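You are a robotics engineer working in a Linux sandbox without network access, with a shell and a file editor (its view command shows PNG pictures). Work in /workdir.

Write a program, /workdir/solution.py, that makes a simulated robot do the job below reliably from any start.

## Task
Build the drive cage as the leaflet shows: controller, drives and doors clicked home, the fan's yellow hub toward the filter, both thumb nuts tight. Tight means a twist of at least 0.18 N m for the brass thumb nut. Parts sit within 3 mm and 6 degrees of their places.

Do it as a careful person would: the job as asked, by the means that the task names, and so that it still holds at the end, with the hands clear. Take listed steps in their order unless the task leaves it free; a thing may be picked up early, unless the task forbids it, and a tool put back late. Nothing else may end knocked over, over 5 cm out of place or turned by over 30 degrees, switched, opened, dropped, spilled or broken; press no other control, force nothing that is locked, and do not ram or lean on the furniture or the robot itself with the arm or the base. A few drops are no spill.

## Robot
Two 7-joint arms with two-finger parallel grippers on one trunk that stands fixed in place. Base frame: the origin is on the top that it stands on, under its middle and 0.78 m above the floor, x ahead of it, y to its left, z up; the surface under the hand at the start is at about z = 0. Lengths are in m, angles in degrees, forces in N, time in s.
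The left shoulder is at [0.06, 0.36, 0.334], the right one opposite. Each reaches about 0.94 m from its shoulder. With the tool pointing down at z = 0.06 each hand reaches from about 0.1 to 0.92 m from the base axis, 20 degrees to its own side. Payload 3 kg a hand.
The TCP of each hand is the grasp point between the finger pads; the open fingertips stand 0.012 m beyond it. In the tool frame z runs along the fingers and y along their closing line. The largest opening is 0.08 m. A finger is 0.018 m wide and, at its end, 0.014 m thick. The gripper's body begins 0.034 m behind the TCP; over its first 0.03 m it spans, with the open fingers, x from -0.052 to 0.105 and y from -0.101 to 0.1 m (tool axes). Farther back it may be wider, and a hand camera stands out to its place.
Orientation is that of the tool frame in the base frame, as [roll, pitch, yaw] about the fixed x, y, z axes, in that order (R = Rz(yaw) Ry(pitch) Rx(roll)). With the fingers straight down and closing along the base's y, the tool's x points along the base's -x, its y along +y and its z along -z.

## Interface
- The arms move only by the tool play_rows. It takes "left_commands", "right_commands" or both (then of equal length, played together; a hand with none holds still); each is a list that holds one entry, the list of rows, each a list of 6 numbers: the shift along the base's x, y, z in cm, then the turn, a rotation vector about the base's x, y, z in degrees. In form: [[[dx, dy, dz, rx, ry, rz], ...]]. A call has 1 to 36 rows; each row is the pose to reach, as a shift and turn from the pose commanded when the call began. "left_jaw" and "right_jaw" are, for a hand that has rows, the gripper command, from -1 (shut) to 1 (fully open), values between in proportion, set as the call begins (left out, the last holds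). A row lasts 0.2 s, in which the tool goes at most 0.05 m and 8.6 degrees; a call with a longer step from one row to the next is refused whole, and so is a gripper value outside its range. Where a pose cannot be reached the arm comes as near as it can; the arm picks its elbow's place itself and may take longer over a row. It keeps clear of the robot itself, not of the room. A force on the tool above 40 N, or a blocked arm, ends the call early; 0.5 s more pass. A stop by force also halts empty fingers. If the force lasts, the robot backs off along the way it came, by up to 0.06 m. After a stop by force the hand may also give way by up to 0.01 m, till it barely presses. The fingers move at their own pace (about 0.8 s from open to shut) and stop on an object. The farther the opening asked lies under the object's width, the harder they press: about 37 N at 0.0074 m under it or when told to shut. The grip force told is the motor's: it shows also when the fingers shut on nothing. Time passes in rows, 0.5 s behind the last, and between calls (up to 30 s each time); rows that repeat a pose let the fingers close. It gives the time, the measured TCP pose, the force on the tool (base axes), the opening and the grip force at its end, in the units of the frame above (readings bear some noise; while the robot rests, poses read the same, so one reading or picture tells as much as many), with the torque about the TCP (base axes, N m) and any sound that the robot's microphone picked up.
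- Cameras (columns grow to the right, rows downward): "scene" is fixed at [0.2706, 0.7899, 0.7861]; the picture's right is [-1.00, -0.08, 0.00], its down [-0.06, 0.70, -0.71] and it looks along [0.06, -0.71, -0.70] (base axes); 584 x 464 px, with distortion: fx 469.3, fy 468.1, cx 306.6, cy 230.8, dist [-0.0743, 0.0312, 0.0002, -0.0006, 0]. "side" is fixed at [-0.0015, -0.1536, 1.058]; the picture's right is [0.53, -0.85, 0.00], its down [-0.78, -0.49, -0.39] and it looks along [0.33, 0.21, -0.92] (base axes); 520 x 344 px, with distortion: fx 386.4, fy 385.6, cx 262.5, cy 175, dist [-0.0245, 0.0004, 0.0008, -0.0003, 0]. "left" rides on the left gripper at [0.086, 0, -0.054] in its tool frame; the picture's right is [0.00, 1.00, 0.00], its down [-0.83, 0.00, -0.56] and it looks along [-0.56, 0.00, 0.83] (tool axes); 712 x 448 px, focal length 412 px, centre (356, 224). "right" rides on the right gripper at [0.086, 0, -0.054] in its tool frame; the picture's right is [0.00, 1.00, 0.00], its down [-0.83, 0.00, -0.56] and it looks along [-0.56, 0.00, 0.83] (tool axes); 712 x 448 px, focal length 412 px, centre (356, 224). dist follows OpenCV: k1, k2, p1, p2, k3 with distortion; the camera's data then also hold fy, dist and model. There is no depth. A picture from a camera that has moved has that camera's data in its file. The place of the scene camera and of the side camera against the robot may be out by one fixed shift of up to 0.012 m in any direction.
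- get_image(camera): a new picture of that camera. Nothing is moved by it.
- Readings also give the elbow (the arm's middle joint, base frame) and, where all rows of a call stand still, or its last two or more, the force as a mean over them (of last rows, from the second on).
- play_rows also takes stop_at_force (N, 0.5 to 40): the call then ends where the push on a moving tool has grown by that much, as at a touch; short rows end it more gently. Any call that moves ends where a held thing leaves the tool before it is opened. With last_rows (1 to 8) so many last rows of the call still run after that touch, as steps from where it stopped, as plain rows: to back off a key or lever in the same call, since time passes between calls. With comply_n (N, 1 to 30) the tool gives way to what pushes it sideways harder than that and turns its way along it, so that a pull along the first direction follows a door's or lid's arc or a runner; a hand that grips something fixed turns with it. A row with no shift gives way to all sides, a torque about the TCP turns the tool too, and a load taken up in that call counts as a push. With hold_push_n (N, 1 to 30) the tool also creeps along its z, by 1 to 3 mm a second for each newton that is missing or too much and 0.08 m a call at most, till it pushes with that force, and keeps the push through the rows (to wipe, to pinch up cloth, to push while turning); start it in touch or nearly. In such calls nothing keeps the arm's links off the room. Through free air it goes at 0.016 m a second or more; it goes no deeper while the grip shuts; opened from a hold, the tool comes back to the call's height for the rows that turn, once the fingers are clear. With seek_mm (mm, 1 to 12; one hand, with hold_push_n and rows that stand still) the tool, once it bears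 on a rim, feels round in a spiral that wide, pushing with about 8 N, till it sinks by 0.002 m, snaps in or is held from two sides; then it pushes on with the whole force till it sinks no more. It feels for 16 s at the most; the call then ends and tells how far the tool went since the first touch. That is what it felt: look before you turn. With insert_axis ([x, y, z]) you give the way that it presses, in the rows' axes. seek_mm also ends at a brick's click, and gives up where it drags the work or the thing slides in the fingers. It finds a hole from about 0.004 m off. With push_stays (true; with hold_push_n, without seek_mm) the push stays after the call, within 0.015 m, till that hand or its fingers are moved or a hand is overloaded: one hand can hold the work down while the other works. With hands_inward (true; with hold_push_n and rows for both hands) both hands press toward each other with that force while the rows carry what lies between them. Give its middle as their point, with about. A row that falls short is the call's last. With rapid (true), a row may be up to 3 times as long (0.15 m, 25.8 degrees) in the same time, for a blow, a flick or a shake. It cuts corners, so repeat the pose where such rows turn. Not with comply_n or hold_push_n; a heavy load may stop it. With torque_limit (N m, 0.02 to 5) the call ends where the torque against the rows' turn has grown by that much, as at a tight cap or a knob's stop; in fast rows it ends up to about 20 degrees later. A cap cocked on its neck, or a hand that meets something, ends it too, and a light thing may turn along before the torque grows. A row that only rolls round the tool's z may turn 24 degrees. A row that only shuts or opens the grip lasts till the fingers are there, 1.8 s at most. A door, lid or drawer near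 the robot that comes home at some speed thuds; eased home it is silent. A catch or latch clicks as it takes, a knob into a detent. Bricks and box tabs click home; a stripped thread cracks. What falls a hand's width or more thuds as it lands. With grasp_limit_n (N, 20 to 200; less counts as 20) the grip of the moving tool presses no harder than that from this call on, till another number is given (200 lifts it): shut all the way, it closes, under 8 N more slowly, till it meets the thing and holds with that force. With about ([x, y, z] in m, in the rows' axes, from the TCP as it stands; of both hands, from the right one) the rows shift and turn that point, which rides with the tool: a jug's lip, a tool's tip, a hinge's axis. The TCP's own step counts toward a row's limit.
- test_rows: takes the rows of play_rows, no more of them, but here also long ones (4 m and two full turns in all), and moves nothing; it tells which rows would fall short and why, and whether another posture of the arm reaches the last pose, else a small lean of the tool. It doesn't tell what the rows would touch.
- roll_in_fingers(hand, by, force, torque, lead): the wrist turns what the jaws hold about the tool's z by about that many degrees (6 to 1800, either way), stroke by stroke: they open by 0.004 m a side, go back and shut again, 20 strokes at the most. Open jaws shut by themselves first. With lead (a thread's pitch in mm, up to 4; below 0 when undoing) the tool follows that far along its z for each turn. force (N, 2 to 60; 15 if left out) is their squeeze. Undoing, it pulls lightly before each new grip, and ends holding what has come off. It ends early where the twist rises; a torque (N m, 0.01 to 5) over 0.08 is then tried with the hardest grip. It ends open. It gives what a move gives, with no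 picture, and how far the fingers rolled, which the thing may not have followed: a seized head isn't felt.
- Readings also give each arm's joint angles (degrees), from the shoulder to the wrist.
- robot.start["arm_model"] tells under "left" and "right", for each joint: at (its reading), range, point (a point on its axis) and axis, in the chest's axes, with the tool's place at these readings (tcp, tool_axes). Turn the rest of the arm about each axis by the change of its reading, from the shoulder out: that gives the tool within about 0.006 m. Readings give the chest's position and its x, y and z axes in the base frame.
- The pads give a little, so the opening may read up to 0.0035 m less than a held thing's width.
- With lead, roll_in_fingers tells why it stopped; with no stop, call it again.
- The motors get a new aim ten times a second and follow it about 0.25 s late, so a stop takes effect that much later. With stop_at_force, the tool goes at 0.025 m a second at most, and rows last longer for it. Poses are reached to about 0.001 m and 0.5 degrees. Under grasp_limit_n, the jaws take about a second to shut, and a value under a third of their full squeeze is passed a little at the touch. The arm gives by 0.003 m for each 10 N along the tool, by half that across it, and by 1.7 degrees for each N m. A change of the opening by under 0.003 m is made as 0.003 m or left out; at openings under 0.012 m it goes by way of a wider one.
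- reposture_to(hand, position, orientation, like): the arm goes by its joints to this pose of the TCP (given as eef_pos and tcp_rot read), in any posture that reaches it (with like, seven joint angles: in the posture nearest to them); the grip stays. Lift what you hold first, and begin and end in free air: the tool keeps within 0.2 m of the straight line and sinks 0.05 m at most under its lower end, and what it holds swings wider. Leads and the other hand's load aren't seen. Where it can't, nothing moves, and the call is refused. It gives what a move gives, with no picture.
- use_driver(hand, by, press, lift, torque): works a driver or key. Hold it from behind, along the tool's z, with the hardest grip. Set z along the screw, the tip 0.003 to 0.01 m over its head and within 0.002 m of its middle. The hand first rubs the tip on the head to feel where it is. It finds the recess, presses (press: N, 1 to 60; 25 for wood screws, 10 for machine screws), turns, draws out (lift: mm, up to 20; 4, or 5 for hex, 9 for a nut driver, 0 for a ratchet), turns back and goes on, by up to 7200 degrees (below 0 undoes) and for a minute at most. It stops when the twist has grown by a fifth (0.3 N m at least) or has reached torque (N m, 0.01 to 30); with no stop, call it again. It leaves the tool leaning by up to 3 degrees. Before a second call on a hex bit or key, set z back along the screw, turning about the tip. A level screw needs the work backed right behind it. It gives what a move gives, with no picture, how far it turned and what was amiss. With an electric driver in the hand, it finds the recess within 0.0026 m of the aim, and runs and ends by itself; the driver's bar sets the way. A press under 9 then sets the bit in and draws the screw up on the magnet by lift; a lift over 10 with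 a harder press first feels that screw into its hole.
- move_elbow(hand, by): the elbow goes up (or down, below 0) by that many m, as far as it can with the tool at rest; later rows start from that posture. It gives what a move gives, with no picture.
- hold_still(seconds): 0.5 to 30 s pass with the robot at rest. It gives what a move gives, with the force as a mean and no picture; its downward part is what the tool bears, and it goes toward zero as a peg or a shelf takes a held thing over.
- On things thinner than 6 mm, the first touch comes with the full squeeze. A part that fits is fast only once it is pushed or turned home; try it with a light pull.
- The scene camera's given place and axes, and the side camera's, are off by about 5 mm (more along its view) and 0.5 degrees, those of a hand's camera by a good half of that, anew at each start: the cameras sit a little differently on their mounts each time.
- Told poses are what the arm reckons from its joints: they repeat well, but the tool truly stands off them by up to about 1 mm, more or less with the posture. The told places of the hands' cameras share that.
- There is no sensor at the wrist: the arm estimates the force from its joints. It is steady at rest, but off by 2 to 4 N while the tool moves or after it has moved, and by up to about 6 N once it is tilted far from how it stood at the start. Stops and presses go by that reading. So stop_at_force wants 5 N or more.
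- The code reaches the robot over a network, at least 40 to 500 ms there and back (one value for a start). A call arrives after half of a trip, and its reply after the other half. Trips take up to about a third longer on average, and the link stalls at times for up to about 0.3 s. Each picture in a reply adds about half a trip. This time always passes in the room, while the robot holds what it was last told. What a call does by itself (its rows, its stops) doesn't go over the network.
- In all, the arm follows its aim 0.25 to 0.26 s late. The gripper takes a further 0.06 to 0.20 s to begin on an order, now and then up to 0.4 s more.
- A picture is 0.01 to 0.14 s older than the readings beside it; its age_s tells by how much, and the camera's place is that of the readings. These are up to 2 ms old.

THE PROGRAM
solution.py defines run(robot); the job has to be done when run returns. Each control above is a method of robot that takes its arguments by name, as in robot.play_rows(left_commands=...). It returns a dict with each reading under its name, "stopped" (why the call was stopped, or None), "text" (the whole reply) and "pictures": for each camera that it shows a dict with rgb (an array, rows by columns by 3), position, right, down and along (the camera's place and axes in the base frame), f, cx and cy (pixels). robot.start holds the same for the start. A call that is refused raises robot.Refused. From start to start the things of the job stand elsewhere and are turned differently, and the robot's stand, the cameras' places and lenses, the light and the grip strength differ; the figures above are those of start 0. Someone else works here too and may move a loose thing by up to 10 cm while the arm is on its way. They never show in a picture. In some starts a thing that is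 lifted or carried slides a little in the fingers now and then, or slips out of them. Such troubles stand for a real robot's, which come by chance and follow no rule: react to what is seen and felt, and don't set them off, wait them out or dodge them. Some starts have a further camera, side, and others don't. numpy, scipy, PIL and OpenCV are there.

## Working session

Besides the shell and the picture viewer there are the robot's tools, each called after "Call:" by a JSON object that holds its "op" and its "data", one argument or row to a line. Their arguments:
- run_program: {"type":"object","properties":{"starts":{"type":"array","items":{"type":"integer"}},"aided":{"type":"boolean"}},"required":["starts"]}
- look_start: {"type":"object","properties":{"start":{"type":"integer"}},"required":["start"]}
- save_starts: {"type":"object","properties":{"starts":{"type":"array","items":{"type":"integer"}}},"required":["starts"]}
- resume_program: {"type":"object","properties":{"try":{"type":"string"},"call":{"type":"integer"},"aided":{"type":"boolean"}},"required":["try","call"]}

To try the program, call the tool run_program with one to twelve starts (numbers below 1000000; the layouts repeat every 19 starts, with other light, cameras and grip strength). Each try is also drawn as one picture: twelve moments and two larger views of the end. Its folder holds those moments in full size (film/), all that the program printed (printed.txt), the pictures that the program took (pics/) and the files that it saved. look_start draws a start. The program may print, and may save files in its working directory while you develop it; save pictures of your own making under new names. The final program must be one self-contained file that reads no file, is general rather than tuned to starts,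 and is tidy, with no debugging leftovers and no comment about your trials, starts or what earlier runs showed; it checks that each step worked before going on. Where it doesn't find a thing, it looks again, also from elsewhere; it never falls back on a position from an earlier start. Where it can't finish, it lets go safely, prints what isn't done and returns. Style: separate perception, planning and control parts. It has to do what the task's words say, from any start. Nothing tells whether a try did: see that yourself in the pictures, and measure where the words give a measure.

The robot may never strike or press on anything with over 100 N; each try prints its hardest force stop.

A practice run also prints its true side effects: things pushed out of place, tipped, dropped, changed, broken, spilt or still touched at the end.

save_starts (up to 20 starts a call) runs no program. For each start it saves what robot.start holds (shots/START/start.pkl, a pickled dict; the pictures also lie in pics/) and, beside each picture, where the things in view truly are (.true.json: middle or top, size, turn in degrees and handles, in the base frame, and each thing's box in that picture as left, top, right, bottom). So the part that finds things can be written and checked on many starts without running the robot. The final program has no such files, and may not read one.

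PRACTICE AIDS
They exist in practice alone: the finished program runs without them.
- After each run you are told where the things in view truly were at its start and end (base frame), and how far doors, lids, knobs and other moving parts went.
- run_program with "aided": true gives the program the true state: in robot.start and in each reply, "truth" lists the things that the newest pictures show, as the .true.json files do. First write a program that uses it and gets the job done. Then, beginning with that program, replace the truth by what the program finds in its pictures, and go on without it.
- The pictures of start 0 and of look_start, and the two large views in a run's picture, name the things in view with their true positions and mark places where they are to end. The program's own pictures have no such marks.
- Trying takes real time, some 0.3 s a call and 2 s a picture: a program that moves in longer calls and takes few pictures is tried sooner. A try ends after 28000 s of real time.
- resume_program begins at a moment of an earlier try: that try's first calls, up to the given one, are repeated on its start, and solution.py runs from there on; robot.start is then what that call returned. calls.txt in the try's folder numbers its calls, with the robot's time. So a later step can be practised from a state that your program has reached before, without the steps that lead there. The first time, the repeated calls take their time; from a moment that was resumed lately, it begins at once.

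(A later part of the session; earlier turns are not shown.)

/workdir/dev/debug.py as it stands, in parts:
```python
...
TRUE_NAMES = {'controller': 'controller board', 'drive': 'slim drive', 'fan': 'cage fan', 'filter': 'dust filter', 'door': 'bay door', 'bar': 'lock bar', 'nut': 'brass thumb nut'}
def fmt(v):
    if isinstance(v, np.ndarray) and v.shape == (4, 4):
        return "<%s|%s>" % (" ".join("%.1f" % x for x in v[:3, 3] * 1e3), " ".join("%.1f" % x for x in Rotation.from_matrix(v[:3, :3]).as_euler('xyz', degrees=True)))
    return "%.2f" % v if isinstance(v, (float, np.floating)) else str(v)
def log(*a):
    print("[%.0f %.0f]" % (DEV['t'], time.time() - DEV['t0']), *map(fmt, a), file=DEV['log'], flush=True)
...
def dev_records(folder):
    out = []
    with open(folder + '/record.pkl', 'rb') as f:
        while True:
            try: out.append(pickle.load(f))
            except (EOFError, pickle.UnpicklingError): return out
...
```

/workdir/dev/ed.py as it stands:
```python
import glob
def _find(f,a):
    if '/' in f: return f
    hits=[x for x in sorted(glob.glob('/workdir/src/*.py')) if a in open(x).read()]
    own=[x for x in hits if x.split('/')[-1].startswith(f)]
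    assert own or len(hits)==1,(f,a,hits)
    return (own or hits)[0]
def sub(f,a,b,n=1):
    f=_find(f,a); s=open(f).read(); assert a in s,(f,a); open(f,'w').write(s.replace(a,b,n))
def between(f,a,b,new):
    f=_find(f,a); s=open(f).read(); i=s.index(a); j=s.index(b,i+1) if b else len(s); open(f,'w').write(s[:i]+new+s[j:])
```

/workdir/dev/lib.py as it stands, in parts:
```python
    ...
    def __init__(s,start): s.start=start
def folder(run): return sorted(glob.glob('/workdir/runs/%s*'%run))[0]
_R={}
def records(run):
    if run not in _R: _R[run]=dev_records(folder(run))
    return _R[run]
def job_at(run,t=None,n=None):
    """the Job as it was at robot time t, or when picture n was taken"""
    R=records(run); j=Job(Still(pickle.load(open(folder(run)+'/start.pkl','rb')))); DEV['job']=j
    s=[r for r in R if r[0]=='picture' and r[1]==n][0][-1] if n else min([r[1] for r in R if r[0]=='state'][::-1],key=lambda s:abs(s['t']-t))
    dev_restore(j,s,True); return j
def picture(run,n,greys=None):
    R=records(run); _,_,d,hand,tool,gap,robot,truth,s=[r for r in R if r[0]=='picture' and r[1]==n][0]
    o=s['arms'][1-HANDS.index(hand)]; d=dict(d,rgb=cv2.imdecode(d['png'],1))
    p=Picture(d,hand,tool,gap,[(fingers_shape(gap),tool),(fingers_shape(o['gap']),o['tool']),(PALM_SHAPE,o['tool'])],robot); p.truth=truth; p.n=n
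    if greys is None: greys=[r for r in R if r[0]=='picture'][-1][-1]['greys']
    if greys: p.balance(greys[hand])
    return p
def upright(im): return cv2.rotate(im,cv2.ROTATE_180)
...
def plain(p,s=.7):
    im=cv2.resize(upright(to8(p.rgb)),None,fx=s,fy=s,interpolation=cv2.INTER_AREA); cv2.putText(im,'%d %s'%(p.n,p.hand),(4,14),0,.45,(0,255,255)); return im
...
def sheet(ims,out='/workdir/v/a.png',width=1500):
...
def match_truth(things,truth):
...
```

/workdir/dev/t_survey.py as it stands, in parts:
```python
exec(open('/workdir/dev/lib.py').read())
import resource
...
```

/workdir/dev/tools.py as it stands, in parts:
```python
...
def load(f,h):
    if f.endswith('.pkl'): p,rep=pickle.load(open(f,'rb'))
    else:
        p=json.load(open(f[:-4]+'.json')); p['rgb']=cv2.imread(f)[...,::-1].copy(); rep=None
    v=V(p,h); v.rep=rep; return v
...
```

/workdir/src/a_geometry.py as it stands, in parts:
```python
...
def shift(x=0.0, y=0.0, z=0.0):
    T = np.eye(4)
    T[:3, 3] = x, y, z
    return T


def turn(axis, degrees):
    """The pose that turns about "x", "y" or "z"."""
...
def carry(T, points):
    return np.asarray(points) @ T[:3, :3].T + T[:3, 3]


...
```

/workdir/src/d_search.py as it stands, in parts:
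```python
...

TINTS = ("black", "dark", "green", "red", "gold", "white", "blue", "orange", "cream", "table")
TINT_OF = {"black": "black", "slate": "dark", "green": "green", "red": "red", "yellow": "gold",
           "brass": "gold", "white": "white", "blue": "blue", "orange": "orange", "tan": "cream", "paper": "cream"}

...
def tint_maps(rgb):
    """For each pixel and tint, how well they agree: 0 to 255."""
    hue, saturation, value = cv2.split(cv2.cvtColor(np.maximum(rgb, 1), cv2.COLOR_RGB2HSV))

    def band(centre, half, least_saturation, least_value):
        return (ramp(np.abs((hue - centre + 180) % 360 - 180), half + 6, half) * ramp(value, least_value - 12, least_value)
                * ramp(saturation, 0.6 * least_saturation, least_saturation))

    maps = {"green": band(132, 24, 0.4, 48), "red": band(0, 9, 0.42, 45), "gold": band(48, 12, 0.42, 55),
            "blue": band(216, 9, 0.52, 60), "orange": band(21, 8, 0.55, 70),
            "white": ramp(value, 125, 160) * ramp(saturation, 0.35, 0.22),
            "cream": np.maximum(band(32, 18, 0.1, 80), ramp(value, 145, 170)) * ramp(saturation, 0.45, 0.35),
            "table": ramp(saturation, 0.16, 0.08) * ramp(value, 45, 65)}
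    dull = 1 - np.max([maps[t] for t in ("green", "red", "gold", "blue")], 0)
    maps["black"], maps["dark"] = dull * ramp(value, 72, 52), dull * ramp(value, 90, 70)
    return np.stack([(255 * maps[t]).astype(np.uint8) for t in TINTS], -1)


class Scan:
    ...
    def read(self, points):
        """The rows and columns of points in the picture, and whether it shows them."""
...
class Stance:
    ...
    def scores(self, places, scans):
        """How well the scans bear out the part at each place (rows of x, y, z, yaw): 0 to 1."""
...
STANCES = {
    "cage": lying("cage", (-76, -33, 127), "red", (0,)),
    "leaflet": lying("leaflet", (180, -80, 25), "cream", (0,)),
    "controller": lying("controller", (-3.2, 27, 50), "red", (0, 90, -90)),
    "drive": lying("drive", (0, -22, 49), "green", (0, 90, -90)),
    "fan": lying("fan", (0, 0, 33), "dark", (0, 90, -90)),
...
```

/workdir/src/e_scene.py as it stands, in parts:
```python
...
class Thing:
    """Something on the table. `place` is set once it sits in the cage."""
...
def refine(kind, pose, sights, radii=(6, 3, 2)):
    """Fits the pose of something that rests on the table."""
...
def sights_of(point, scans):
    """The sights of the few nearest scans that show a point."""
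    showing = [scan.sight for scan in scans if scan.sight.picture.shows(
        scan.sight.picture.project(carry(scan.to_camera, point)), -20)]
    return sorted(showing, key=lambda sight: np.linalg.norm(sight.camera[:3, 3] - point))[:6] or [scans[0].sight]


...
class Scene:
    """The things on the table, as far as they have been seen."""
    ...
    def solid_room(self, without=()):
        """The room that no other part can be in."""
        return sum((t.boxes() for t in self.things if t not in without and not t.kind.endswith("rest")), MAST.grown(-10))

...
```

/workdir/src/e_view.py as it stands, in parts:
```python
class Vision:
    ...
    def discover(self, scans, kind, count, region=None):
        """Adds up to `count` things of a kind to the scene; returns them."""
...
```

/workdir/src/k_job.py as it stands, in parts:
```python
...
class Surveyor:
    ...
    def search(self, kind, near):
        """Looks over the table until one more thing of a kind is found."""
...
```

```bash
cd /workdir; cat > dev/t_final.py <<'E'
exec(open('/workdir/dev/lib.py').read())
for d in sorted(glob.glob('/workdir/runs/%s*'%sys.argv[1])):
    run=os.path.basename(d); R=dev_records(d); 
    truth=[t for r in R if r[0]=='picture' for t in r[7]]
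    s=[r[1] for r in R if r[0]=='state'][-1]
    th=[Thing(k,p,m) for k,p,m,_,_ in s['things']]
    print(run, match_truth(th,truth), '|', ' '.join('%s%.2f'%(t.kind.replace(' ','')[:5],t.merit) for t in th if t.kind not in TRUE_NAMES), np.round(s['extent'],2).ravel())
E
OMP_NUM_THREADS=1 python3 dev/t_final.py 025; grep -h -E "found|track|TROUBLE|Error|refused" runs/025_*/log.txt | cut -c1-150
```

```text
025_start11 ba0.89 do0.97 do0.93 do0.83 do0.89 co0.60 fi0.22 dr0.72 dr0.76 dr0.60 fa0.68 nu0.79 nu0.78 dr0.36 | cage0.31 leafl0.28 drive0.91 fanre0.86 barre0.87 [-0.02  0.82 -0.45  0.59]
025_start12 ba0.94 do0.91 do0.93 do0.89 do0.92 co0.71 fi0.78 dr0.71 dr0.76 dr0.81 dr0.72 fa0.74 nu0.82 nu0.83 | cage0.41 leafl0.53 drive0.90 fanre0.92 barre0.90 [-0.02  0.77 -0.46  0.59]
025_start13 ba0.98 do0.96 do0.93 do0.92 do0.82 co0.79 fi0.23 dr0.75 dr0.72 dr0.74 dr0.70 fa0.72 nu0.84 nu0.80 | cage0.25 leafl0.44 drive0.87 fanre0.84 barre0.91 [-0.02  0.82 -0.45  0.59]
025_start14 ba0.98 do0.95 do0.91 do0.89 do0.84 co0.79 fi0.64 dr0.73 dr0.78 dr0.72 dr0.80 fa0.77 nu0.81 nu0.77 | cage0.25 leafl0.17 drive0.92 fanre0.87 barre0.87 [-0.02  0.78 -0.56  0.49]
025_start15 ba0.90 do0.93 do0.88 do0.87 do0.84 co0.75 fi0.83 dr0.71 dr0.58 dr0.70 dr0.65 fa0.75 nu0.80 nu0.72 | cage0.35 leafl0.33 drive0.93 fanre0.77 barre0.77 [-0.02  0.82 -0.5   0.54]
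025_start16 ba0.93 do0.93 do0.91 do0.78 do0.94 co0.71 fi0.92 dr0.60 dr0.79 dr0.73 dr0.68 fa0.76 nu0.90 nu0.78 | cage0.26 leafl0.41 drive0.71 fanre0.89 barre0.90 [-0.02  0.82 -0.56  0.49]
[90 163] track filter 0.84 112 <-0.1 1.4 1.8|1.1 0.4 -0.5>
[102 168] found drive 0.36 <264.6 394.4 57.3|-1.0 -1.9 -53.6>
[102 168] track drive 0.60 232 <-1.4 0.2 0.6|0.3 1.9 -0.6>
[86 164] track filter 0.73 128 <-0.7 0.2 1.8|-0.0 0.8 -0.5>
```

Call:
{"op": "run_program", "data": {
  "starts": [17,18,0,3,5,6],
  "aided": true
}}

```text
start 17: the program ran to its end; ended at 106 s after 47 calls; force stops 0; side effects: none; picture: runs/026_start17/film.png
truly, at the start (base frame, m): cage fan middle [0.31, -0.347, 0.043], turned -82.0 degrees; dust filter middle [0.241, 0.384, 0.072], turned -91.0 degrees; lock bar middle [0.451, -0.284, 0.019], turned -92.0 degrees; slim drive middle [0.239, 0.228, 0.058], turned -91.0 degrees; slim drive middle [0.239, 0.258, 0.058], turned -91.0 degrees; slim drive middle [0.24, 0.288, 0.058], turned -91.0 degrees; slim drive middle [0.24, 0.318, 0.058], turned -91.0 degrees; bay door middle [0.467, 0.083, 0.011], turned 171.0 degrees; bay door middle [0.219, 0.059, 0.011], turned -115.0 degrees; bay door middle [0.274, -0.212, 0.02], turned 99.0 degrees; bay door middle [0.473, -0.097, 0.011], turned -94.0 degrees; brass thumb nut middle [0.25, -0.123, 0.007], turned -78.0 degrees; brass thumb nut middle [0.52, -0.163, 0.007], turned -91.0 degrees; controller board middle [0.241, 0.348, 0.063], turned -91.0 degrees; drive cage leaflet middle [0.685, 0.005, 0.133], turned -93.0 degrees; lock bar rest middle [0.431, -0.284, 0.008], turned -92.0 degrees
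truly, at the end (base frame, m): cage fan middle [0.31, -0.347, 0.043], turned -82.0 degrees; dust filter middle [0.241, 0.384, 0.072], turned -91.0 degrees; lock bar middle [0.451, -0.284, 0.019], turned -92.0 degrees; slim drive middle [0.239, 0.228, 0.058], turned -91.0 degrees; slim drive middle [0.239, 0.258, 0.058], turned -91.0 degrees; slim drive middle [0.24, 0.288, 0.058], turned -91.0 degrees; slim drive middle [0.24, 0.318, 0.058], turned -91.0 degrees; bay door middle [0.467, 0.083, 0.011], turned 171.0 degrees; bay door middle [0.219, 0.059, 0.011], turned -115.0 degrees; bay door middle [0.274, -0.212, 0.02], turned 99.0 degrees; bay door middle [0.473, -0.097, 0.011], turned -94.0 degrees; brass thumb nut middle [0.25, -0.123, 0.007], turned -78.0 degrees; brass thumb nut middle [0.52, -0.163, 0.007], turned -91.0 degrees; controller board middle [0.241, 0.348, 0.063], turned -91.0 degrees; drive rest middle [0.24, 0.306, 0.014], turned -91.0 degrees; drive cage frame middle [0.34, 0.03, 0.083], turned -90.0 degrees
real time 225 s, robot 106 s, 22 pictures

start 18: the program ran to its end; ended at 55 s after 34 calls; force stops 0; side effects: none; picture: runs/026_start18/film.png
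truly, at the start (base frame, m): cage fan middle [0.254, -0.346, 0.043], turned -95.0 degrees; dust filter middle [0.336, 0.34, 0.072], turned -53.0 degrees; lock bar middle [0.46, -0.255, 0.019], turned -90.0 degrees; slim drive middle [0.431, 0.216, 0.058], turned -53.0 degrees; slim drive middle [0.412, 0.24, 0.058], turned -53.0 degrees; slim drive middle [0.394, 0.264, 0.058], turned -53.0 degrees; slim drive middle [0.376, 0.288, 0.058], turned -53.0 degrees; bay door middle [0.528, -0.15, 0.011], turned -157.0 degrees; bay door middle [0.465, 0.064, 0.011], turned 174.0 degrees; bay door middle [0.551, -0.243, 0.011], turned -75.0 degrees; bay door middle [0.157, -0.052, 0.011], turned 125.0 degrees; brass thumb nut middle [0.302, -0.434, 0.007], turned -23.0 degrees; brass thumb nut middle [0.434, -0.105, 0.007], turned -142.0 degrees; controller board middle [0.358, 0.311, 0.063], turned -53.0 degrees; drive cage leaflet middle [0.652, 0.143, 0.133], turned -89.0 degrees; drive rest middle [0.383, 0.278, 0.014], turned -53.0 degrees
truly, at the end (base frame, m): cage fan middle [0.254, -0.346, 0.043], turned -95.0 degrees; dust filter middle [0.336, 0.34, 0.072], turned -53.0 degrees; lock bar middle [0.46, -0.255, 0.019], turned -90.0 degrees; slim drive middle [0.431, 0.216, 0.058], turned -53.0 degrees; slim drive middle [0.412, 0.24, 0.058], turned -53.0 degrees; slim drive middle [0.394, 0.264, 0.058], turned -53.0 degrees; slim drive middle [0.376, 0.288, 0.058], turned -53.0 degrees; bay door middle [0.528, -0.15, 0.011], turned -157.0 degrees; bay door middle [0.465, 0.064, 0.011], turned 174.0 degrees; bay door middle [0.551, -0.243, 0.011], turned -75.0 degrees; bay door middle [0.157, -0.052, 0.011], turned 125.0 degrees; brass thumb nut middle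 [0.302, -0.434, 0.007], turned -23.0 degrees; brass thumb nut middle [0.434, -0.105, 0.007], turned -142.0 degrees; controller board middle [0.358, 0.311, 0.063], turned -53.0 degrees; drive cage frame middle [0.34, 0.03, 0.083], turned -90.0 degrees; drive cage leaflet middle [0.652, 0.143, 0.133], turned -89.0 degrees
real time 205 s, robot 54 s, 16 pictures

start 0: the program ran to its end; ended at 88 s after 37 calls; force stops 0; side effects: none; picture: runs/026_start0/film.png
truly, at the start (base frame, m): cage fan middle [0.305, -0.248, 0.043], turned -73.0 degrees; dust filter middle [0.377, 0.466, 0.072], turned -97.0 degrees; lock bar middle [0.463, -0.129, 0.019], turned -96.0 degrees; slim drive middle [0.358, 0.312, 0.058], turned -97.0 degrees; slim drive middle [0.362, 0.341, 0.058], turned -97.0 degrees; slim drive middle [0.365, 0.371, 0.058], turned -97.0 degrees; slim drive middle [0.369, 0.401, 0.058], turned -97.0 degrees; bay door middle [0.512, 0.17, 0.011], turned -63.0 degrees; bay door middle [0.229, 0.133, 0.011], turned 138.0 degrees; bay door middle [0.232, -0.307, 0.011], turned 63.0 degrees; bay door middle [0.466, 0.066, 0.011], turned -8.0 degrees; brass thumb nut middle [0.179, 0.045, 0.007], turned -82.0 degrees; brass thumb nut middle [0.532, -0.161, 0.007], turned -49.0 degrees; controller board middle [0.373, 0.43, 0.063], turned -97.0 degrees; drive cage leaflet middle [0.695, 0.067, 0.133], turned -89.0 degrees; lock bar rest middle [0.443, -0.127, 0.008], turned -96.0 degrees
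truly, at the end (base frame, m): cage fan middle [0.305, -0.248, 0.043], turned -73.0 degrees; dust filter middle [0.377, 0.466, 0.072], turned -97.0 degrees; lock bar middle [0.463, -0.129, 0.019], turned -96.0 degrees; slim drive middle [0.358, 0.312, 0.058], turned -97.0 degrees; slim drive middle [0.362, 0.341, 0.058], turned -97.0 degrees; slim drive middle [0.365, 0.371, 0.058], turned -97.0 degrees; slim drive middle [0.369, 0.401, 0.058], turned -97.0 degrees; bay door middle [0.512, 0.17, 0.011], turned -63.0 degrees; bay door middle [0.229, 0.133, 0.011], turned 138.0 degrees; bay door middle [0.232, -0.307, 0.011], turned 63.0 degrees; bay door middle [0.466, 0.066, 0.011], turned -8.0 degrees; brass thumb nut middle [0.179, 0.045, 0.007], turned -82.0 degrees; brass thumb nut middle [0.532, -0.161, 0.007], turned -49.0 degrees; controller board middle [0.373, 0.43, 0.063], turned -97.0 degrees; drive rest middle [0.368, 0.389, 0.014], turned -97.0 degrees; drive cage frame middle [0.34, 0.13, 0.083], turned -90.0 degrees
real time 197 s, robot 88 s, 18 pictures

start 3: the program ran to its end; ended at 64 s after 34 calls; force stops 0; side effects: none; picture: runs/026_start3/film.png
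truly, at the start (base frame, m): cage fan middle [0.281, -0.347, 0.043], turned -86.0 degrees; dust filter middle [0.35, 0.294, 0.072], turned -55.0 degrees; lock bar middle [0.41, -0.305, 0.019], turned -90.0 degrees; slim drive middle [0.441, 0.167, 0.058], turned -55.0 degrees; slim drive middle [0.423, 0.191, 0.058], turned -55.0 degrees; slim drive middle [0.406, 0.216, 0.058], turned -55.0 degrees; slim drive middle [0.388, 0.24, 0.058], turned -55.0 degrees; bay door middle [0.481, -0.281, 0.011], turned 97.0 degrees; bay door middle [0.138, -0.066, 0.011], turned 7.0 degrees; bay door middle [0.174, -0.249, 0.013], turned 130.0 degrees; bay door middle [0.065, -0.09, 0.011], turned -131.0 degrees; brass thumb nut middle [0.228, -0.436, 0.007], turned 76.0 degrees; brass thumb nut middle [0.485, -0.228, 0.007], turned 30.0 degrees; controller board middle [0.371, 0.264, 0.063], turned -55.0 degrees; drive cage leaflet middle [0.657, 0.051, 0.133], turned -94.0 degrees; lock bar rest middle [0.39, -0.305, 0.008], turned -90.0 degrees
truly, at the end (base frame, m): cage fan middle [0.281, -0.347, 0.043], turned -86.0 degrees; dust filter middle [0.35, 0.294, 0.072], turned -55.0 degrees; lock bar middle [0.41, -0.305, 0.019], turned -90.0 degrees; slim drive middle [0.441, 0.167, 0.058], turned -55.0 degrees; slim drive middle [0.423, 0.191, 0.058], turned -55.0 degrees; slim drive middle [0.406, 0.216, 0.058], turned -55.0 degrees; slim drive middle [0.388, 0.24, 0.058], turned -55.0 degrees; bay door middle [0.481, -0.281, 0.011], turned 97.0 degrees; bay door middle [0.138, -0.066, 0.011], turned 7.0 degrees; bay door middle [0.174, -0.249, 0.013], turned 130.0 degrees; bay door middle [0.065, -0.09, 0.011], turned -131.0 degrees; brass thumb nut middle [0.228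, -0.436, 0.007], turned 76.0 degrees; brass thumb nut middle [0.485, -0.228, 0.007], turned 30.0 degrees; controller board middle [0.371, 0.264, 0.063], turned -55.0 degrees; drive cage frame middle [0.29, -0.02, 0.083], turned -90.0 degrees; drive rest middle [0.395, 0.231, 0.014], turned -55.0 degrees
real time 200 s, robot 63 s, 16 pictures

start 5: the program ran to its end; ended at 102 s after 38 calls; force stops 0; side effects: none; picture: runs/026_start5/film.png
truly, at the start (base frame, m): cage fan middle [0.192, -0.186, 0.043], turned -112.0 degrees; dust filter middle [0.332, 0.502, 0.072], turned -85.0 degrees; lock bar middle [0.447, -0.191, 0.019], turned -104.0 degrees; slim drive middle [0.347, 0.347, 0.058], turned -85.0 degrees; slim drive middle [0.344, 0.377, 0.058], turned -85.0 degrees; slim drive middle [0.341, 0.407, 0.058], turned -85.0 degrees; slim drive middle [0.338, 0.437, 0.058], turned -85.0 degrees; bay door middle [0.568, -0.016, 0.011], turned -52.0 degrees; bay door middle [0.187, -0.101, 0.018], turned 70.0 degrees; bay door middle [0.55, -0.175, 0.011], turned -1.0 degrees; bay door middle [0.185, -0.236, 0.011], turned 61.0 degrees; brass thumb nut middle [0.511, 0.174, 0.007], turned 54.0 degrees; brass thumb nut middle [0.461, 0.122, 0.007], turned 125.0 degrees; controller board middle [0.335, 0.466, 0.063], turned -85.0 degrees; lock bar rest middle [0.427, -0.186, 0.008], turned -104.0 degrees; drive rest middle [0.339, 0.425, 0.014], turned -85.0 degrees
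truly, at the end (base frame, m): cage fan middle [0.192, -0.186, 0.043], turned -112.0 degrees; dust filter middle [0.332, 0.502, 0.072], turned -85.0 degrees; lock bar middle [0.447, -0.191, 0.019], turned -104.0 degrees; slim drive middle [0.347, 0.347, 0.058], turned -85.0 degrees; slim drive middle [0.344, 0.377, 0.058], turned -85.0 degrees; slim drive middle [0.341, 0.407, 0.058], turned -85.0 degrees; slim drive middle [0.338, 0.437, 0.058], turned -85.0 degrees; bay door middle [0.568, -0.016, 0.011], turned -52.0 degrees; bay door middle [0.187, -0.101, 0.018], turned 70.0 degrees; bay door middle [0.55, -0.175, 0.011], turned -1.0 degrees; bay door middle [0.185, -0.236, 0.011], turned 61.0 degrees; brass thumb nut middle [0.511, 0.174, 0.007], turned 54.0 degrees; brass thumb nut middle [0.461, 0.122, 0.007], turned 125.0 degrees; controller board middle [0.335, 0.466, 0.063], turned -85.0 degrees; drive cage frame middle [0.34, 0.13, 0.083], turned -90.0 degrees; drive rest middle [0.339, 0.425, 0.014], turned -85.0 degrees
real time 217 s, robot 101 s, 18 pictures

start 6: the program ran to its end; ended at 67 s after 34 calls; force stops 0; side effects: none; picture: runs/026_start6/film.png
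truly, at the start (base frame, m): cage fan middle [0.315, -0.428, 0.043], turned -90.0 degrees; dust filter middle [0.252, 0.303, 0.072], turned -88.0 degrees; lock bar middle [0.484, -0.325, 0.019], turned -89.0 degrees; slim drive middle [0.259, 0.147, 0.058], turned -88.0 degrees; slim drive middle [0.258, 0.177, 0.058], turned -88.0 degrees; slim drive middle [0.256, 0.207, 0.058], turned -88.0 degrees; slim drive middle [0.255, 0.237, 0.058], turned -88.0 degrees; bay door middle [0.284, -0.522, 0.011], turned -126.0 degrees; bay door middle [0.342, -0.224, 0.013], turned -98.0 degrees; bay door middle [0.242, -0.201, 0.011], turned -88.0 degrees; bay door middle [0.203, -0.435, 0.011], turned -115.0 degrees; brass thumb nut middle [0.22, -0.082, 0.007], turned -43.0 degrees; brass thumb nut middle [0.593, -0.363, 0.007], turned 40.0 degrees; controller board middle [0.254, 0.266, 0.063], turned -88.0 degrees; drive cage frame middle [0.34, -0.07, 0.083], turned -90.0 degrees; lock bar rest middle [0.464, -0.326, 0.008], turned -89.0 degrees
truly, at the end (base frame, m): cage fan middle [0.315, -0.428, 0.043], turned -90.0 degrees; dust filter middle [0.252, 0.303, 0.072], turned -88.0 degrees; lock bar middle [0.484, -0.325, 0.019], turned -89.0 degrees; slim drive middle [0.259, 0.147, 0.058], turned -88.0 degrees; slim drive middle [0.258, 0.177, 0.058], turned -88.0 degrees; slim drive middle [0.256, 0.207, 0.058], turned -88.0 degrees; slim drive middle [0.255, 0.237, 0.058], turned -88.0 degrees; bay door middle [0.284, -0.522, 0.011], turned -126.0 degrees; bay door middle [0.342, -0.224, 0.013], turned -98.0 degrees; bay door middle [0.242, -0.201, 0.011], turned -88.0 degrees; bay door middle [0.203, -0.435, 0.011], turned -115.0 degrees; brass thumb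 nut middle [0.22, -0.082, 0.007], turned -43.0 degrees; brass thumb nut middle [0.593, -0.363, 0.007], turned 40.0 degrees; controller board middle [0.254, 0.266, 0.063], turned -88.0 degrees; drive cage frame middle [0.34, -0.07, 0.083], turned -90.0 degrees; drive cage leaflet middle [0.701, -0.092, 0.133], turned -98.0 degrees
real time 213 s, robot 67 s, 16 pictures
```

```bash
cd /workdir; OMP_NUM_THREADS=1 python3 dev/t_final.py 026; grep -H -E "found|track|TROUBLE|Error|refused" runs/026_*/log.txt | cut -c1-150; grep -h -E "    (cage|leaflet)" runs/02[56]*/log.txt | sort -u -k4 | cut -c1-100
```

```text
026_start0 ba0.97 do0.98 do0.94 do0.93 do0.91 co0.86 fi0.24 dr0.62 dr0.83 dr0.83 dr0.83 fa0.75 nu0.82 nu0.80 | cage0.44 leafl0.66 drive0.95 fanre0.88 barre0.94 [-0.02  0.82 -0.46  0.59]
026_start17 ba0.83 do0.89 do0.77 do0.79 do0.73 co0.70 fi0.47 dr0.61 dr0.50 dr0.65 dr0.49 fa0.73 nu0.84 nu0.65 | cage0.28 leafl0.39 drive0.67 fanre0.74 barre0.70 [-0.02  0.82 -0.56  0.5 ]
026_start18 ba0.99 do0.96 do0.96 do0.92 do0.89 co0.73 fi0.70 dr0.72 dr0.70 dr0.74 dr0.66 fa0.69 nu0.95 nu0.81 | cage0.45 drive0.88 fanre0.85 barre0.85 [-0.02  0.82 -0.56  0.49]
026_start3 ba0.99 do0.98 do0.98 do0.88 do0.90 co0.74 fi0.58 dr0.68 dr0.78 dr0.74 dr0.66 fa0.61 nu0.99 nu0.84 | cage0.47 leafl0.59 drive0.88 fanre0.97 barre0.91 [-0.02  0.77 -0.61  0.44]
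026_start5 ba0.97 do0.95 do0.87 do0.74 do0.91 co0.63 fi0.24 dr0.72 dr0.64 dr0.68 dr0.63 fa0.75 nu0.70 nu0.73 | cage0.40 leafl0.50 drive0.90 fanre0.86 barre0.84 [-0.02  0.81 -0.46  0.59]
026_start6 ba0.95 do0.91 do0.97 do0.93 do0.97 FALSE-controller0.74(253,274,65|2) fi0.75 dr0.76 dr0.77 dr0.80 dr0.71 fa0.77 nu0.86 nu0.75 MISS-board(254,266,63|1) | cage0.39 leafl0.35 drive0.88 fanre0.86 barre0.83 [-0.02  0.82 -0.66  0.39]
runs/026_start0/log.txt:[88 192] track filter 0.90 144 <1.0 -0.5 1.1|-0.9 0.1 -0.3>
runs/026_start17/log.txt:[90 216] track filter 0.91 149 <-1.7 2.0 -1.1|1.7 1.3 -0.6>
runs/026_start17/log.txt:[100 221] track drive 0.95 364 <-3.2 -1.1 -2.3|-0.4 1.0 5.1>
runs/026_start17/log.txt:[106 224] track drive 0.84 372 <-3.2 -0.3 2.4|-1.6 1.1 1.1>
runs/026_start5/log.txt:[101 215] track filter 0.78 161 <-0.5 0.2 -2.9|0.2 -0.3 -0.2>
[54 153]     leaflet 0.17 <682.3 82.8 -0.0|-0.0 -0.0 -93.7> 
[54 153]     cage 0.25 <290.2 30.1 -0.5|-0.0 -0.0 -90.0> 
[52 156]     cage 0.25 <339.7 129.9 -0.5|-0.0 -0.0 -90.1> 
[61 152]     cage 0.26 <340.1 30.2 -0.4|-0.0 -0.0 -90.1> 
[56 208]     cage 0.28 <340.1 30.2 -0.6|-0.0 -0.0 -89.9> 
[53 154]     leaflet 0.28 <657.4 308.4 -0.0|0.0 0.0 -80.1> 
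[53 154]     cage 0.31 <340.1 130.3 -0.4|-0.0 -0.0 -90.0> 
[52 143]     leaflet 0.33 <709.9 201.5 0.0|-0.0 -0.0 -89.2> 
[52 143]     cage 0.35 <339.8 80.4 -0.7|-0.0 -0.0 -90.0> 
[67 211]     leaflet 0.35 <706.6 -56.3 0.0|-0.0 -0.0 -97.7> 
[67 211]     cage 0.39 <339.9 -70.0 -0.4|-0.0 -0.0 -89.9> 
[56 208]     leaflet 0.39 <684.4 9.6 0.0|-0.0 -0.0 -93.0> 
[65 206]     cage 0.40 <339.5 130.3 -0.6|-0.0 -0.0 -90.0> 
[48 149]     cage 0.41 <289.7 129.4 -0.3|-0.0 -0.0 -90.1> 
[61 152]     leaflet 0.41 <708.4 58.6 0.1|-0.0 0.1 -90.7> 
[53 183]     cage 0.44 <339.9 130.5 -0.6|-0.0 0.0 -89.9> 
[52 156]     leaflet 0.44 <722.5 78.7 0.0|-0.0 -0.0 -90.3> 
[54 204]     cage 0.45 <340.7 30.1 -0.3|0.0 -0.0 -90.0> 
[63 195]     cage 0.47 <289.9 -20.2 -0.4|-0.0 -0.0 -90.0> 
[65 206]     leaflet 0.50 <728.3 116.3 0.1|-0.0 -0.0 -88.6> 
[48 149]     leaflet 0.53 <612.3 115.0 0.0|-0.0 0.0 -90.4> 
[63 195]     leaflet 0.59 <655.3 51.1 0.1|-0.0 0.0 -94.3> 
[53 183]     leaflet 0.66 <694.0 67.2 0.1|-0.0 0.0 -88.8> 
```

```bash
cd /workdir; cat > /tmp/a.py <<'E'
exec(open('/workdir/dev/lib.py').read())
ims=[]
for run in ['026_start18','025_start14','025_start11']:
    for n in (4,8):
        ims.append(plain(picture(run,n),.7))
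    _R.clear()
sheet(ims,width=1000)
E
OMP_NUM_THREADS=1 python3 /tmp/a.py
```

```text
(no output)
```

View /workdir/v/a.png

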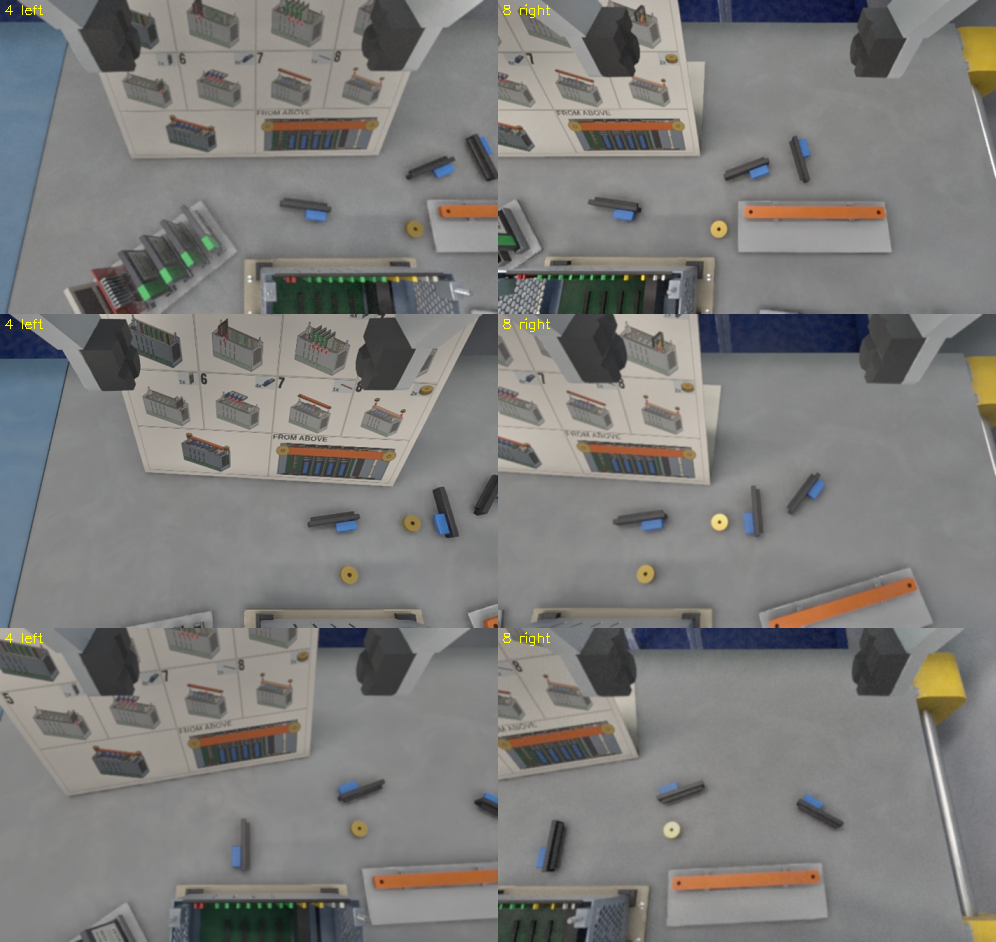

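```bash
cd /workdir; python3 - <<'E'
import json,glob
for s in range(19):
    out=None
    for f in glob.glob('shots/%d/pics/*.true.json'%s):
        d=json.load(open(f)); d=d if isinstance(d,list) else d.get('things',d)
        for t in d:
            if 'leaflet' in t['name']: out=t
    print(s, out and {k:v for k,v in out.items() if k in('centre','size','yaw','tilt')})
E
```

```text
0 {'centre': [0.695, 0.067, 0.133], 'size': [0.42, 0.193, 0.265], 'yaw': -89.0, 'tilt': 0}
1 None
2 {'centre': [0.709, -0.052, 0.133], 'size': [0.42, 0.193, 0.265], 'yaw': -96.0, 'tilt': 0}
3 {'centre': [0.657, 0.051, 0.133], 'size': [0.42, 0.193, 0.265], 'yaw': -94.0, 'tilt': 0}
4 {'centre': [0.604, -0.077, 0.133], 'size': [0.42, 0.193, 0.265], 'yaw': -93.0, 'tilt': 0}
5 None
6 None
7 {'centre': [0.669, 0.11, 0.133], 'size': [0.42, 0.193, 0.265], 'yaw': -89.0, 'tilt': 0}
8 {'centre': [0.69, 0.091, 0.133], 'size': [0.42, 0.193, 0.265], 'yaw': -85.0, 'tilt': 0}
9 {'centre': [0.557, 0.077, 0.133], 'size': [0.42, 0.193, 0.265], 'yaw': -93.0, 'tilt': 0}
10 {'centre': [0.677, 0.165, 0.133], 'size': [0.42, 0.193, 0.265], 'yaw': -92.0, 'tilt': 0}
11 {'centre': [0.665, 0.265, 0.133], 'size': [0.42, 0.193, 0.265], 'yaw': -80.0, 'tilt': 0}
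12 {'centre': [0.616, 0.115, 0.133], 'size': [0.42, 0.193, 0.265], 'yaw': -90.0, 'tilt': 0}
13 {'centre': [0.724, 0.079, 0.133], 'size': [0.42, 0.193, 0.265], 'yaw': -90.0, 'tilt': 0}
14 {'centre': [0.639, 0.115, 0.133], 'size': [0.42, 0.193, 0.265], 'yaw': -94.0, 'tilt': 0}
15 {'centre': [0.711, 0.159, 0.133], 'size': [0.42, 0.193, 0.265], 'yaw': -89.0, 'tilt': 0}
16 {'centre': [0.712, 0.058, 0.133], 'size': [0.42, 0.193, 0.265], 'yaw': -91.0, 'tilt': 0}
17 {'centre': [0.685, 0.005, 0.133], 'size': [0.42, 0.193, 0.265], 'yaw': -93.0, 'tilt': 0}
18 {'centre': [0.652, 0.143, 0.133], 'size': [0.42, 0.193, 0.265], 'yaw': -89.0, 'tilt': 0}
```

```bash
cd /workdir; cat > /tmp/a.py <<'E'
exec(open('/workdir/dev/lib.py').read())
TR={'026_start18':(652,143,-89),'025_start14':(639,115,-94),'025_start11':(665,265,-80),'025_start15':(711,159,-89)}
ims=[]
for run,(x,y,a) in TR.items():
    j=job_at(run,n=9); ps=[picture(run,n,j.vision.greys) for n in range(1,9)]
    j.scene.things=[t for t in j.scene.things if t.kind=='cage']; j.scene.extent=Scene().extent
    scans=j.vision.scans(ps); st=STANCES['leaflet'][0]
    print(run,'true score',st.scores(np.array([[x/1e3,y/1e3,0,a]]),scans))
    for sc,p in st.search(scans,j.scene.extent,0,j.scene.solid_room(),4):
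        f=refine('leaflet',p,sights_of(carry(p,st.shape.centre),scans)); print('  ',fmt(sc),fmt(p),fmt(f.pose),fmt(f.support),f.count)
    p=shift(x/1e3,y/1e3)@turn('z',a); f=refine('leaflet',p,sights_of(carry(p,st.shape.centre),scans)); print('  T',fmt(f.pose),fmt(f.support),f.count,len(st.shape.points))
    for k in (3,7): ims.append(cv2.resize(upright(cv2.cvtColor(scans[k].maps[...,TINTS.index('cream')].copy(),cv2.COLOR_GRAY2BGR)),None,fx=.5,fy=.5))
    _R.clear()
sheet(ims,width=1450)
E
OMP_NUM_THREADS=1 python3 /tmp/a.py
```

```text
026_start18 true score [0.77]
   0.86 <792.4 170.2 0.0|0.0 0.0 -92.5> <800.7 168.3 0.0|-0.0 -0.0 -92.1> 0.35 35
   0.82 <710.8 85.2 0.0|0.0 0.0 176.5> <712.5 85.1 -0.1|-0.0 0.1 176.7> 0.16 23
   0.81 <725.2 279.6 0.0|0.0 0.0 -168.6> <740.2 279.6 0.0|0.0 -0.0 -169.6> 0.15 10
   0.76 <682.1 176.4 0.0|0.0 0.0 154.4> <683.2 177.9 -0.0|0.0 0.0 153.5> 0.23 12
  T <650.2 143.3 0.1|0.0 0.0 -89.6> 0.89 118 292
025_start14 true score [0.76]
   0.82 <632.2 80.8 0.0|0.0 0.0 -93.3> <635.7 78.1 -0.0|-0.0 -0.0 -93.2> 0.29 44
   0.79 <712.0 278.9 0.0|0.0 0.0 -39.8> <712.3 284.1 -0.0|0.0 0.0 -41.2> 0.14 10
   0.75 <685.4 72.3 0.0|0.0 0.0 -95.0> <682.3 82.8 -0.0|-0.0 -0.0 -93.7> 0.38 56
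   0.74 <794.9 373.8 0.0|0.0 0.0 -105.1> <800.9 371.8 0.0|-0.0 0.0 -108.0> 0.16 10
  T <636.5 114.7 -0.0|-0.0 0.0 -93.8> 0.61 89 292
025_start11 true score [0.82]
   0.84 <670.2 252.8 0.0|0.0 0.0 -63.0> <668.5 261.1 -0.0|0.0 0.0 -72.2> 0.21 16
   0.86 <643.3 384.0 0.0|0.0 0.0 -93.5> <643.3 372.6 -0.0|0.0 0.0 -90.9> 0.14 9
   0.82 <658.4 303.0 0.0|0.0 0.0 -80.7> <657.4 308.4 -0.0|0.0 0.0 -80.1> 0.60 44
   0.80 <705.2 276.2 0.0|0.0 0.0 -48.0> <702.8 281.0 0.0|-0.0 -0.0 -49.4> 0.15 11
  T <664.8 266.3 0.0|-0.0 -0.0 -80.0> 0.79 63 292
025_start15 true score [0.72]
   0.91 <712.3 128.2 0.0|0.0 0.0 -88.4> <711.2 135.6 -0.0|0.0 -0.0 -89.1> 0.55 65
   0.86 <724.4 282.4 0.0|0.0 0.0 -110.8> <722.8 280.3 0.0|-0.0 0.0 -110.8> 0.08 6
   0.80 <746.0 194.6 0.0|0.0 0.0 -55.0> <756.9 202.0 -0.0|0.0 0.0 -54.8> 0.12 14
   0.83 <709.9 212.8 0.0|0.0 0.0 -88.2> <709.9 201.5 0.0|-0.0 -0.0 -89.2> 0.60 70
  T <709.8 159.3 0.2|-0.0 -0.0 -88.9> 0.58 68 292
```

View /workdir/v/a.png

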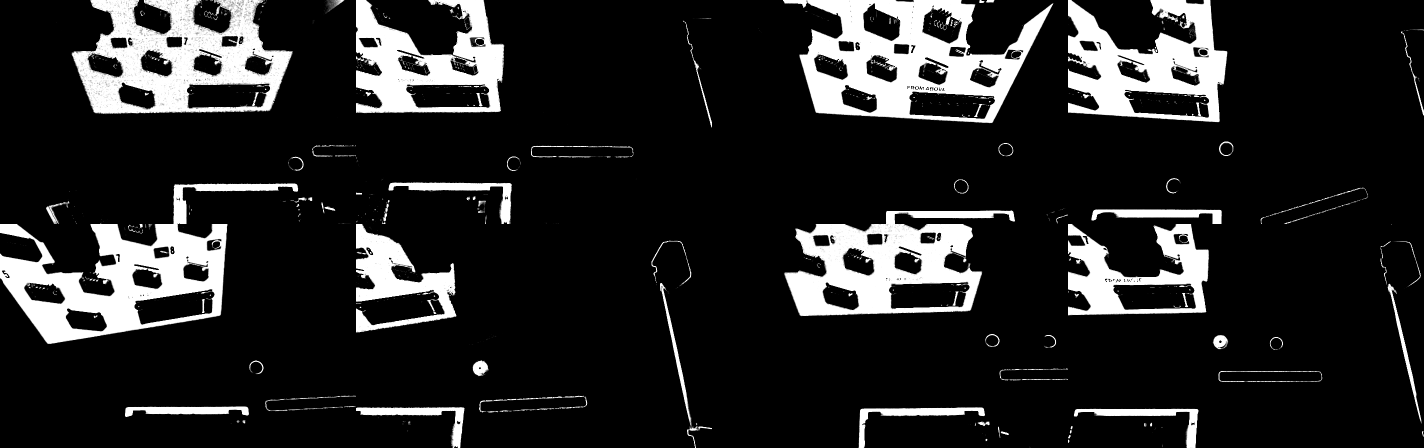

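```bash
cd /workdir; cat > /tmp/ed1.py <<'E'
exec(open('/workdir/dev/ed.py').read())
sub('d','"orange", "cream", "table")','"orange", "cream", "paper", "table")')
sub('d','"tan": "cream", "paper": "cream"}','"tan": "cream", "paper": "paper"}')
sub('d','''    return np.stack([(255 * maps[t])''','''    maps["paper"] = ndimage.grey_closing(ndimage.grey_opening(maps["cream"], 3), 61)  # the drawings are filled in
    return np.stack([(255 * maps[t])''')
sub('d','(180, -80, 25), "cream"','(180, -80, 25), "paper"')
E
python3 /tmp/ed1.py; cat > /tmp/a.py <<'E'
exec(open('/workdir/dev/lib.py').read())
import json
for d in sorted(glob.glob('/workdir/runs/02[456]*')):
    run=os.path.basename(d)
    n=open(d+'/log.txt').read().split('extent')[0].count('    pic ')
    j=job_at(run,n=n+1); ps=[picture(run,k,j.vision.greys) for k in range(1,n+1)]
    tr=[t for r in records(run) if r[0]=='picture' for t in r[7] if 'leaflet' in t['name']]+[t for t in pickle.load(open(d+'/start.pkl','rb')).get('truth',[]) if 'leaflet' in t['name']]
    j.scene.things=[]; j.scene.extent=Scene().extent
    scans=j.vision.scans(ps); c=j.vision.discover(scans,'cage',1); l=j.vision.discover(scans,'leaflet',1)
    print(run,c and fmt(c[0].merit),l and (fmt(l[0].merit),fmt(l[0].pose)),tr and (tr[0]['centre'],tr[0]['yaw']),flush=True)
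    _R.clear()
E
OMP_NUM_THREADS=1 python3 /tmp/a.py
```

```text
024_start10 0.28 ('0.43', '<675.9 165.5 0.0|-0.0 -0.0 -91.7>') ([0.677, 0.165, 0.133], -92.0)
024_start2 0.38 ('0.64', '<708.5 -56.2 0.3|-0.0 -0.1 -95.9>') ([0.709, -0.052, 0.133], -96.0)
024_start3 0.45 ('0.67', '<655.3 51.3 0.1|-0.0 0.0 -94.2>') ([0.657, 0.051, 0.133], -94.0)
024_start4 0.35 ('0.54', '<601.7 -74.5 -0.0|-0.0 0.0 -92.7>') ([0.604, -0.077, 0.133], -93.0)
024_start5 0.40 ('0.69', '<728.8 116.4 0.1|-0.0 -0.0 -88.5>') ([0.729, 0.116, 0.133], -88.0)
024_start6 0.42 ('0.65', '<701.4 -92.8 0.1|0.0 0.0 -97.7>') ([0.701, -0.092, 0.133], -98.0)
024_start7 0.35 ('0.53', '<666.1 111.3 0.0|-0.0 0.0 -88.9>') ([0.669, 0.11, 0.133], -89.0)
024_start8 0.45 ('0.53', '<688.2 91.3 0.0|-0.0 0.0 -84.6>') ([0.69, 0.091, 0.133], -85.0)
024_start9 0.27 ('0.39', '<552.2 76.3 -0.0|-0.0 0.0 -93.3>') ([0.557, 0.077, 0.133], -93.0)
025_start11 0.31 ('0.50', '<664.8 266.3 0.0|-0.0 -0.0 -80.0>') ([0.665, 0.265, 0.133], -80.0)
025_start12 0.41 ('0.63', '<612.3 115.0 0.0|-0.0 0.0 -90.4>') ([0.616, 0.115, 0.133], -90.0)
025_start13 0.25 ('0.45', '<722.5 78.7 0.0|-0.0 -0.0 -90.3>') ([0.724, 0.079, 0.133], -90.0)
025_start14 0.25 ('0.43', '<636.5 114.7 -0.0|-0.0 0.0 -93.8>') ([0.639, 0.115, 0.133], -94.0)
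025_start15 0.35 ('0.40', '<709.9 159.3 0.1|-0.0 -0.0 -88.9>') ([0.711, 0.159, 0.133], -89.0)
025_start16 0.26 ('0.47', '<708.4 58.6 0.1|-0.0 0.1 -90.7>') ([0.712, 0.058, 0.133], -91.0)
026_start0 0.44 ('0.71', '<694.0 67.2 0.1|-0.0 0.0 -88.8>') ([0.695, 0.067, 0.133], -89.0)
026_start17 0.28 ('0.45', '<682.5 3.6 -0.0|-0.0 -0.0 -92.4>') ([0.685, 0.005, 0.133], -93.0)
026_start18 0.45 ('0.66', '<650.2 143.3 0.1|0.0 0.0 -89.6>') ([0.652, 0.143, 0.133], -89.0)
026_start3 0.47 ('0.69', '<655.3 51.1 0.1|-0.0 0.0 -94.3>') ([0.657, 0.051, 0.133], -94.0)
026_start5 0.40 ('0.59', '<728.4 116.3 0.1|-0.0 -0.0 -88.6>') ([0.729, 0.116, 0.133], -88.0)
026_start6 0.39 ('0.64', '<701.3 -92.8 0.1|0.0 0.0 -97.7>') ([0.701, -0.092, 0.133], -98.0)
```

```bash
cd /workdir; cat dev/t_survey.py; sed -n 1,12p runs/026_start0/calls.txt; python3 - <<'E'
import pickle,numpy as np
s=pickle.load(open('/workdir/runs/026_start0/start.pkl','rb'))
print([k for k in s])
for h in ('left','right'):
    m=s['arm_model'][h]
    print(h,{k:np.round(v,3).tolist() for k,v in m.items()})
E
```

```text
exec(open('/workdir/dev/lib.py').read())
import resource
DEV['log']=open('/dev/null','w')
for run in sys.argv[1:]:
    t0=time.process_time()
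    j,ps=survey_state(run); j.scene.extent=((-0.05, 0.85), (-0.72, 0.75)); j.scene.extent=table_extent(j.vision.scans(ps[:8]),j.scene.cage.pose[:2,3],j.scene.extent); sc=j.vision.scans(ps); need=[p.kind for p in j.places]
    for kind in SEARCH_ORDER: j.vision.discover(sc,kind,need.count(kind))
    old=[t.merit for t in j.scene.things]
    for t in j.scene.things:
        if t.kind in SEARCH_ORDER: j.vision.polish(t,ps)
    print(run,len(ps),match_truth(j.scene.things,[t for p in ps for t in p.truth]),'| %.0fs %dMB'%(time.process_time()-t0,resource.getrusage(0).ru_maxrss//1024),flush=True)
    del j,ps,sc
1 1.8 s reposture_to
2 1.8 s get_image
3 3.5 s reposture_to
4 3.5 s get_image
5 5.0 s play_rows
6 5.0 s get_image
7 6.5 s play_rows
8 6.5 s get_image
9 8.6 s reposture_to
10 8.6 s get_image
11 10.8 s reposture_to
12 10.9 s get_image
['stopped', 'text', 't', 'left_eef_pos', 'left_tcp_rot', 'left_force', 'left_torque', 'left_finger_gap', 'left_grasp_force', 'left_joint angles', 'left_elbow', 'right_eef_pos', 'right_tcp_rot', 'right_force', 'right_torque', 'right_finger_gap', 'right_grasp_force', 'right_joint angles', 'right_elbow', 'chest position', 'chest axes', 'truth', 'pictures', 'arm_model']Traceback (most recent call last):
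  File "<stdin>", line 6, in <module>
    return _wrapfunc(a, 'round', decimals=decimals, out=out)
    return _wrapit(obj, method, *args, **kwds)
    result = getattr(arr, method)(*args, **kwds)
numpy._core._exceptions._UFuncOutputCastingError: Cannot cast ufunc 'multiply' output from dtype('float64') to dtype('bool') with casting rule 'same_kind'
```

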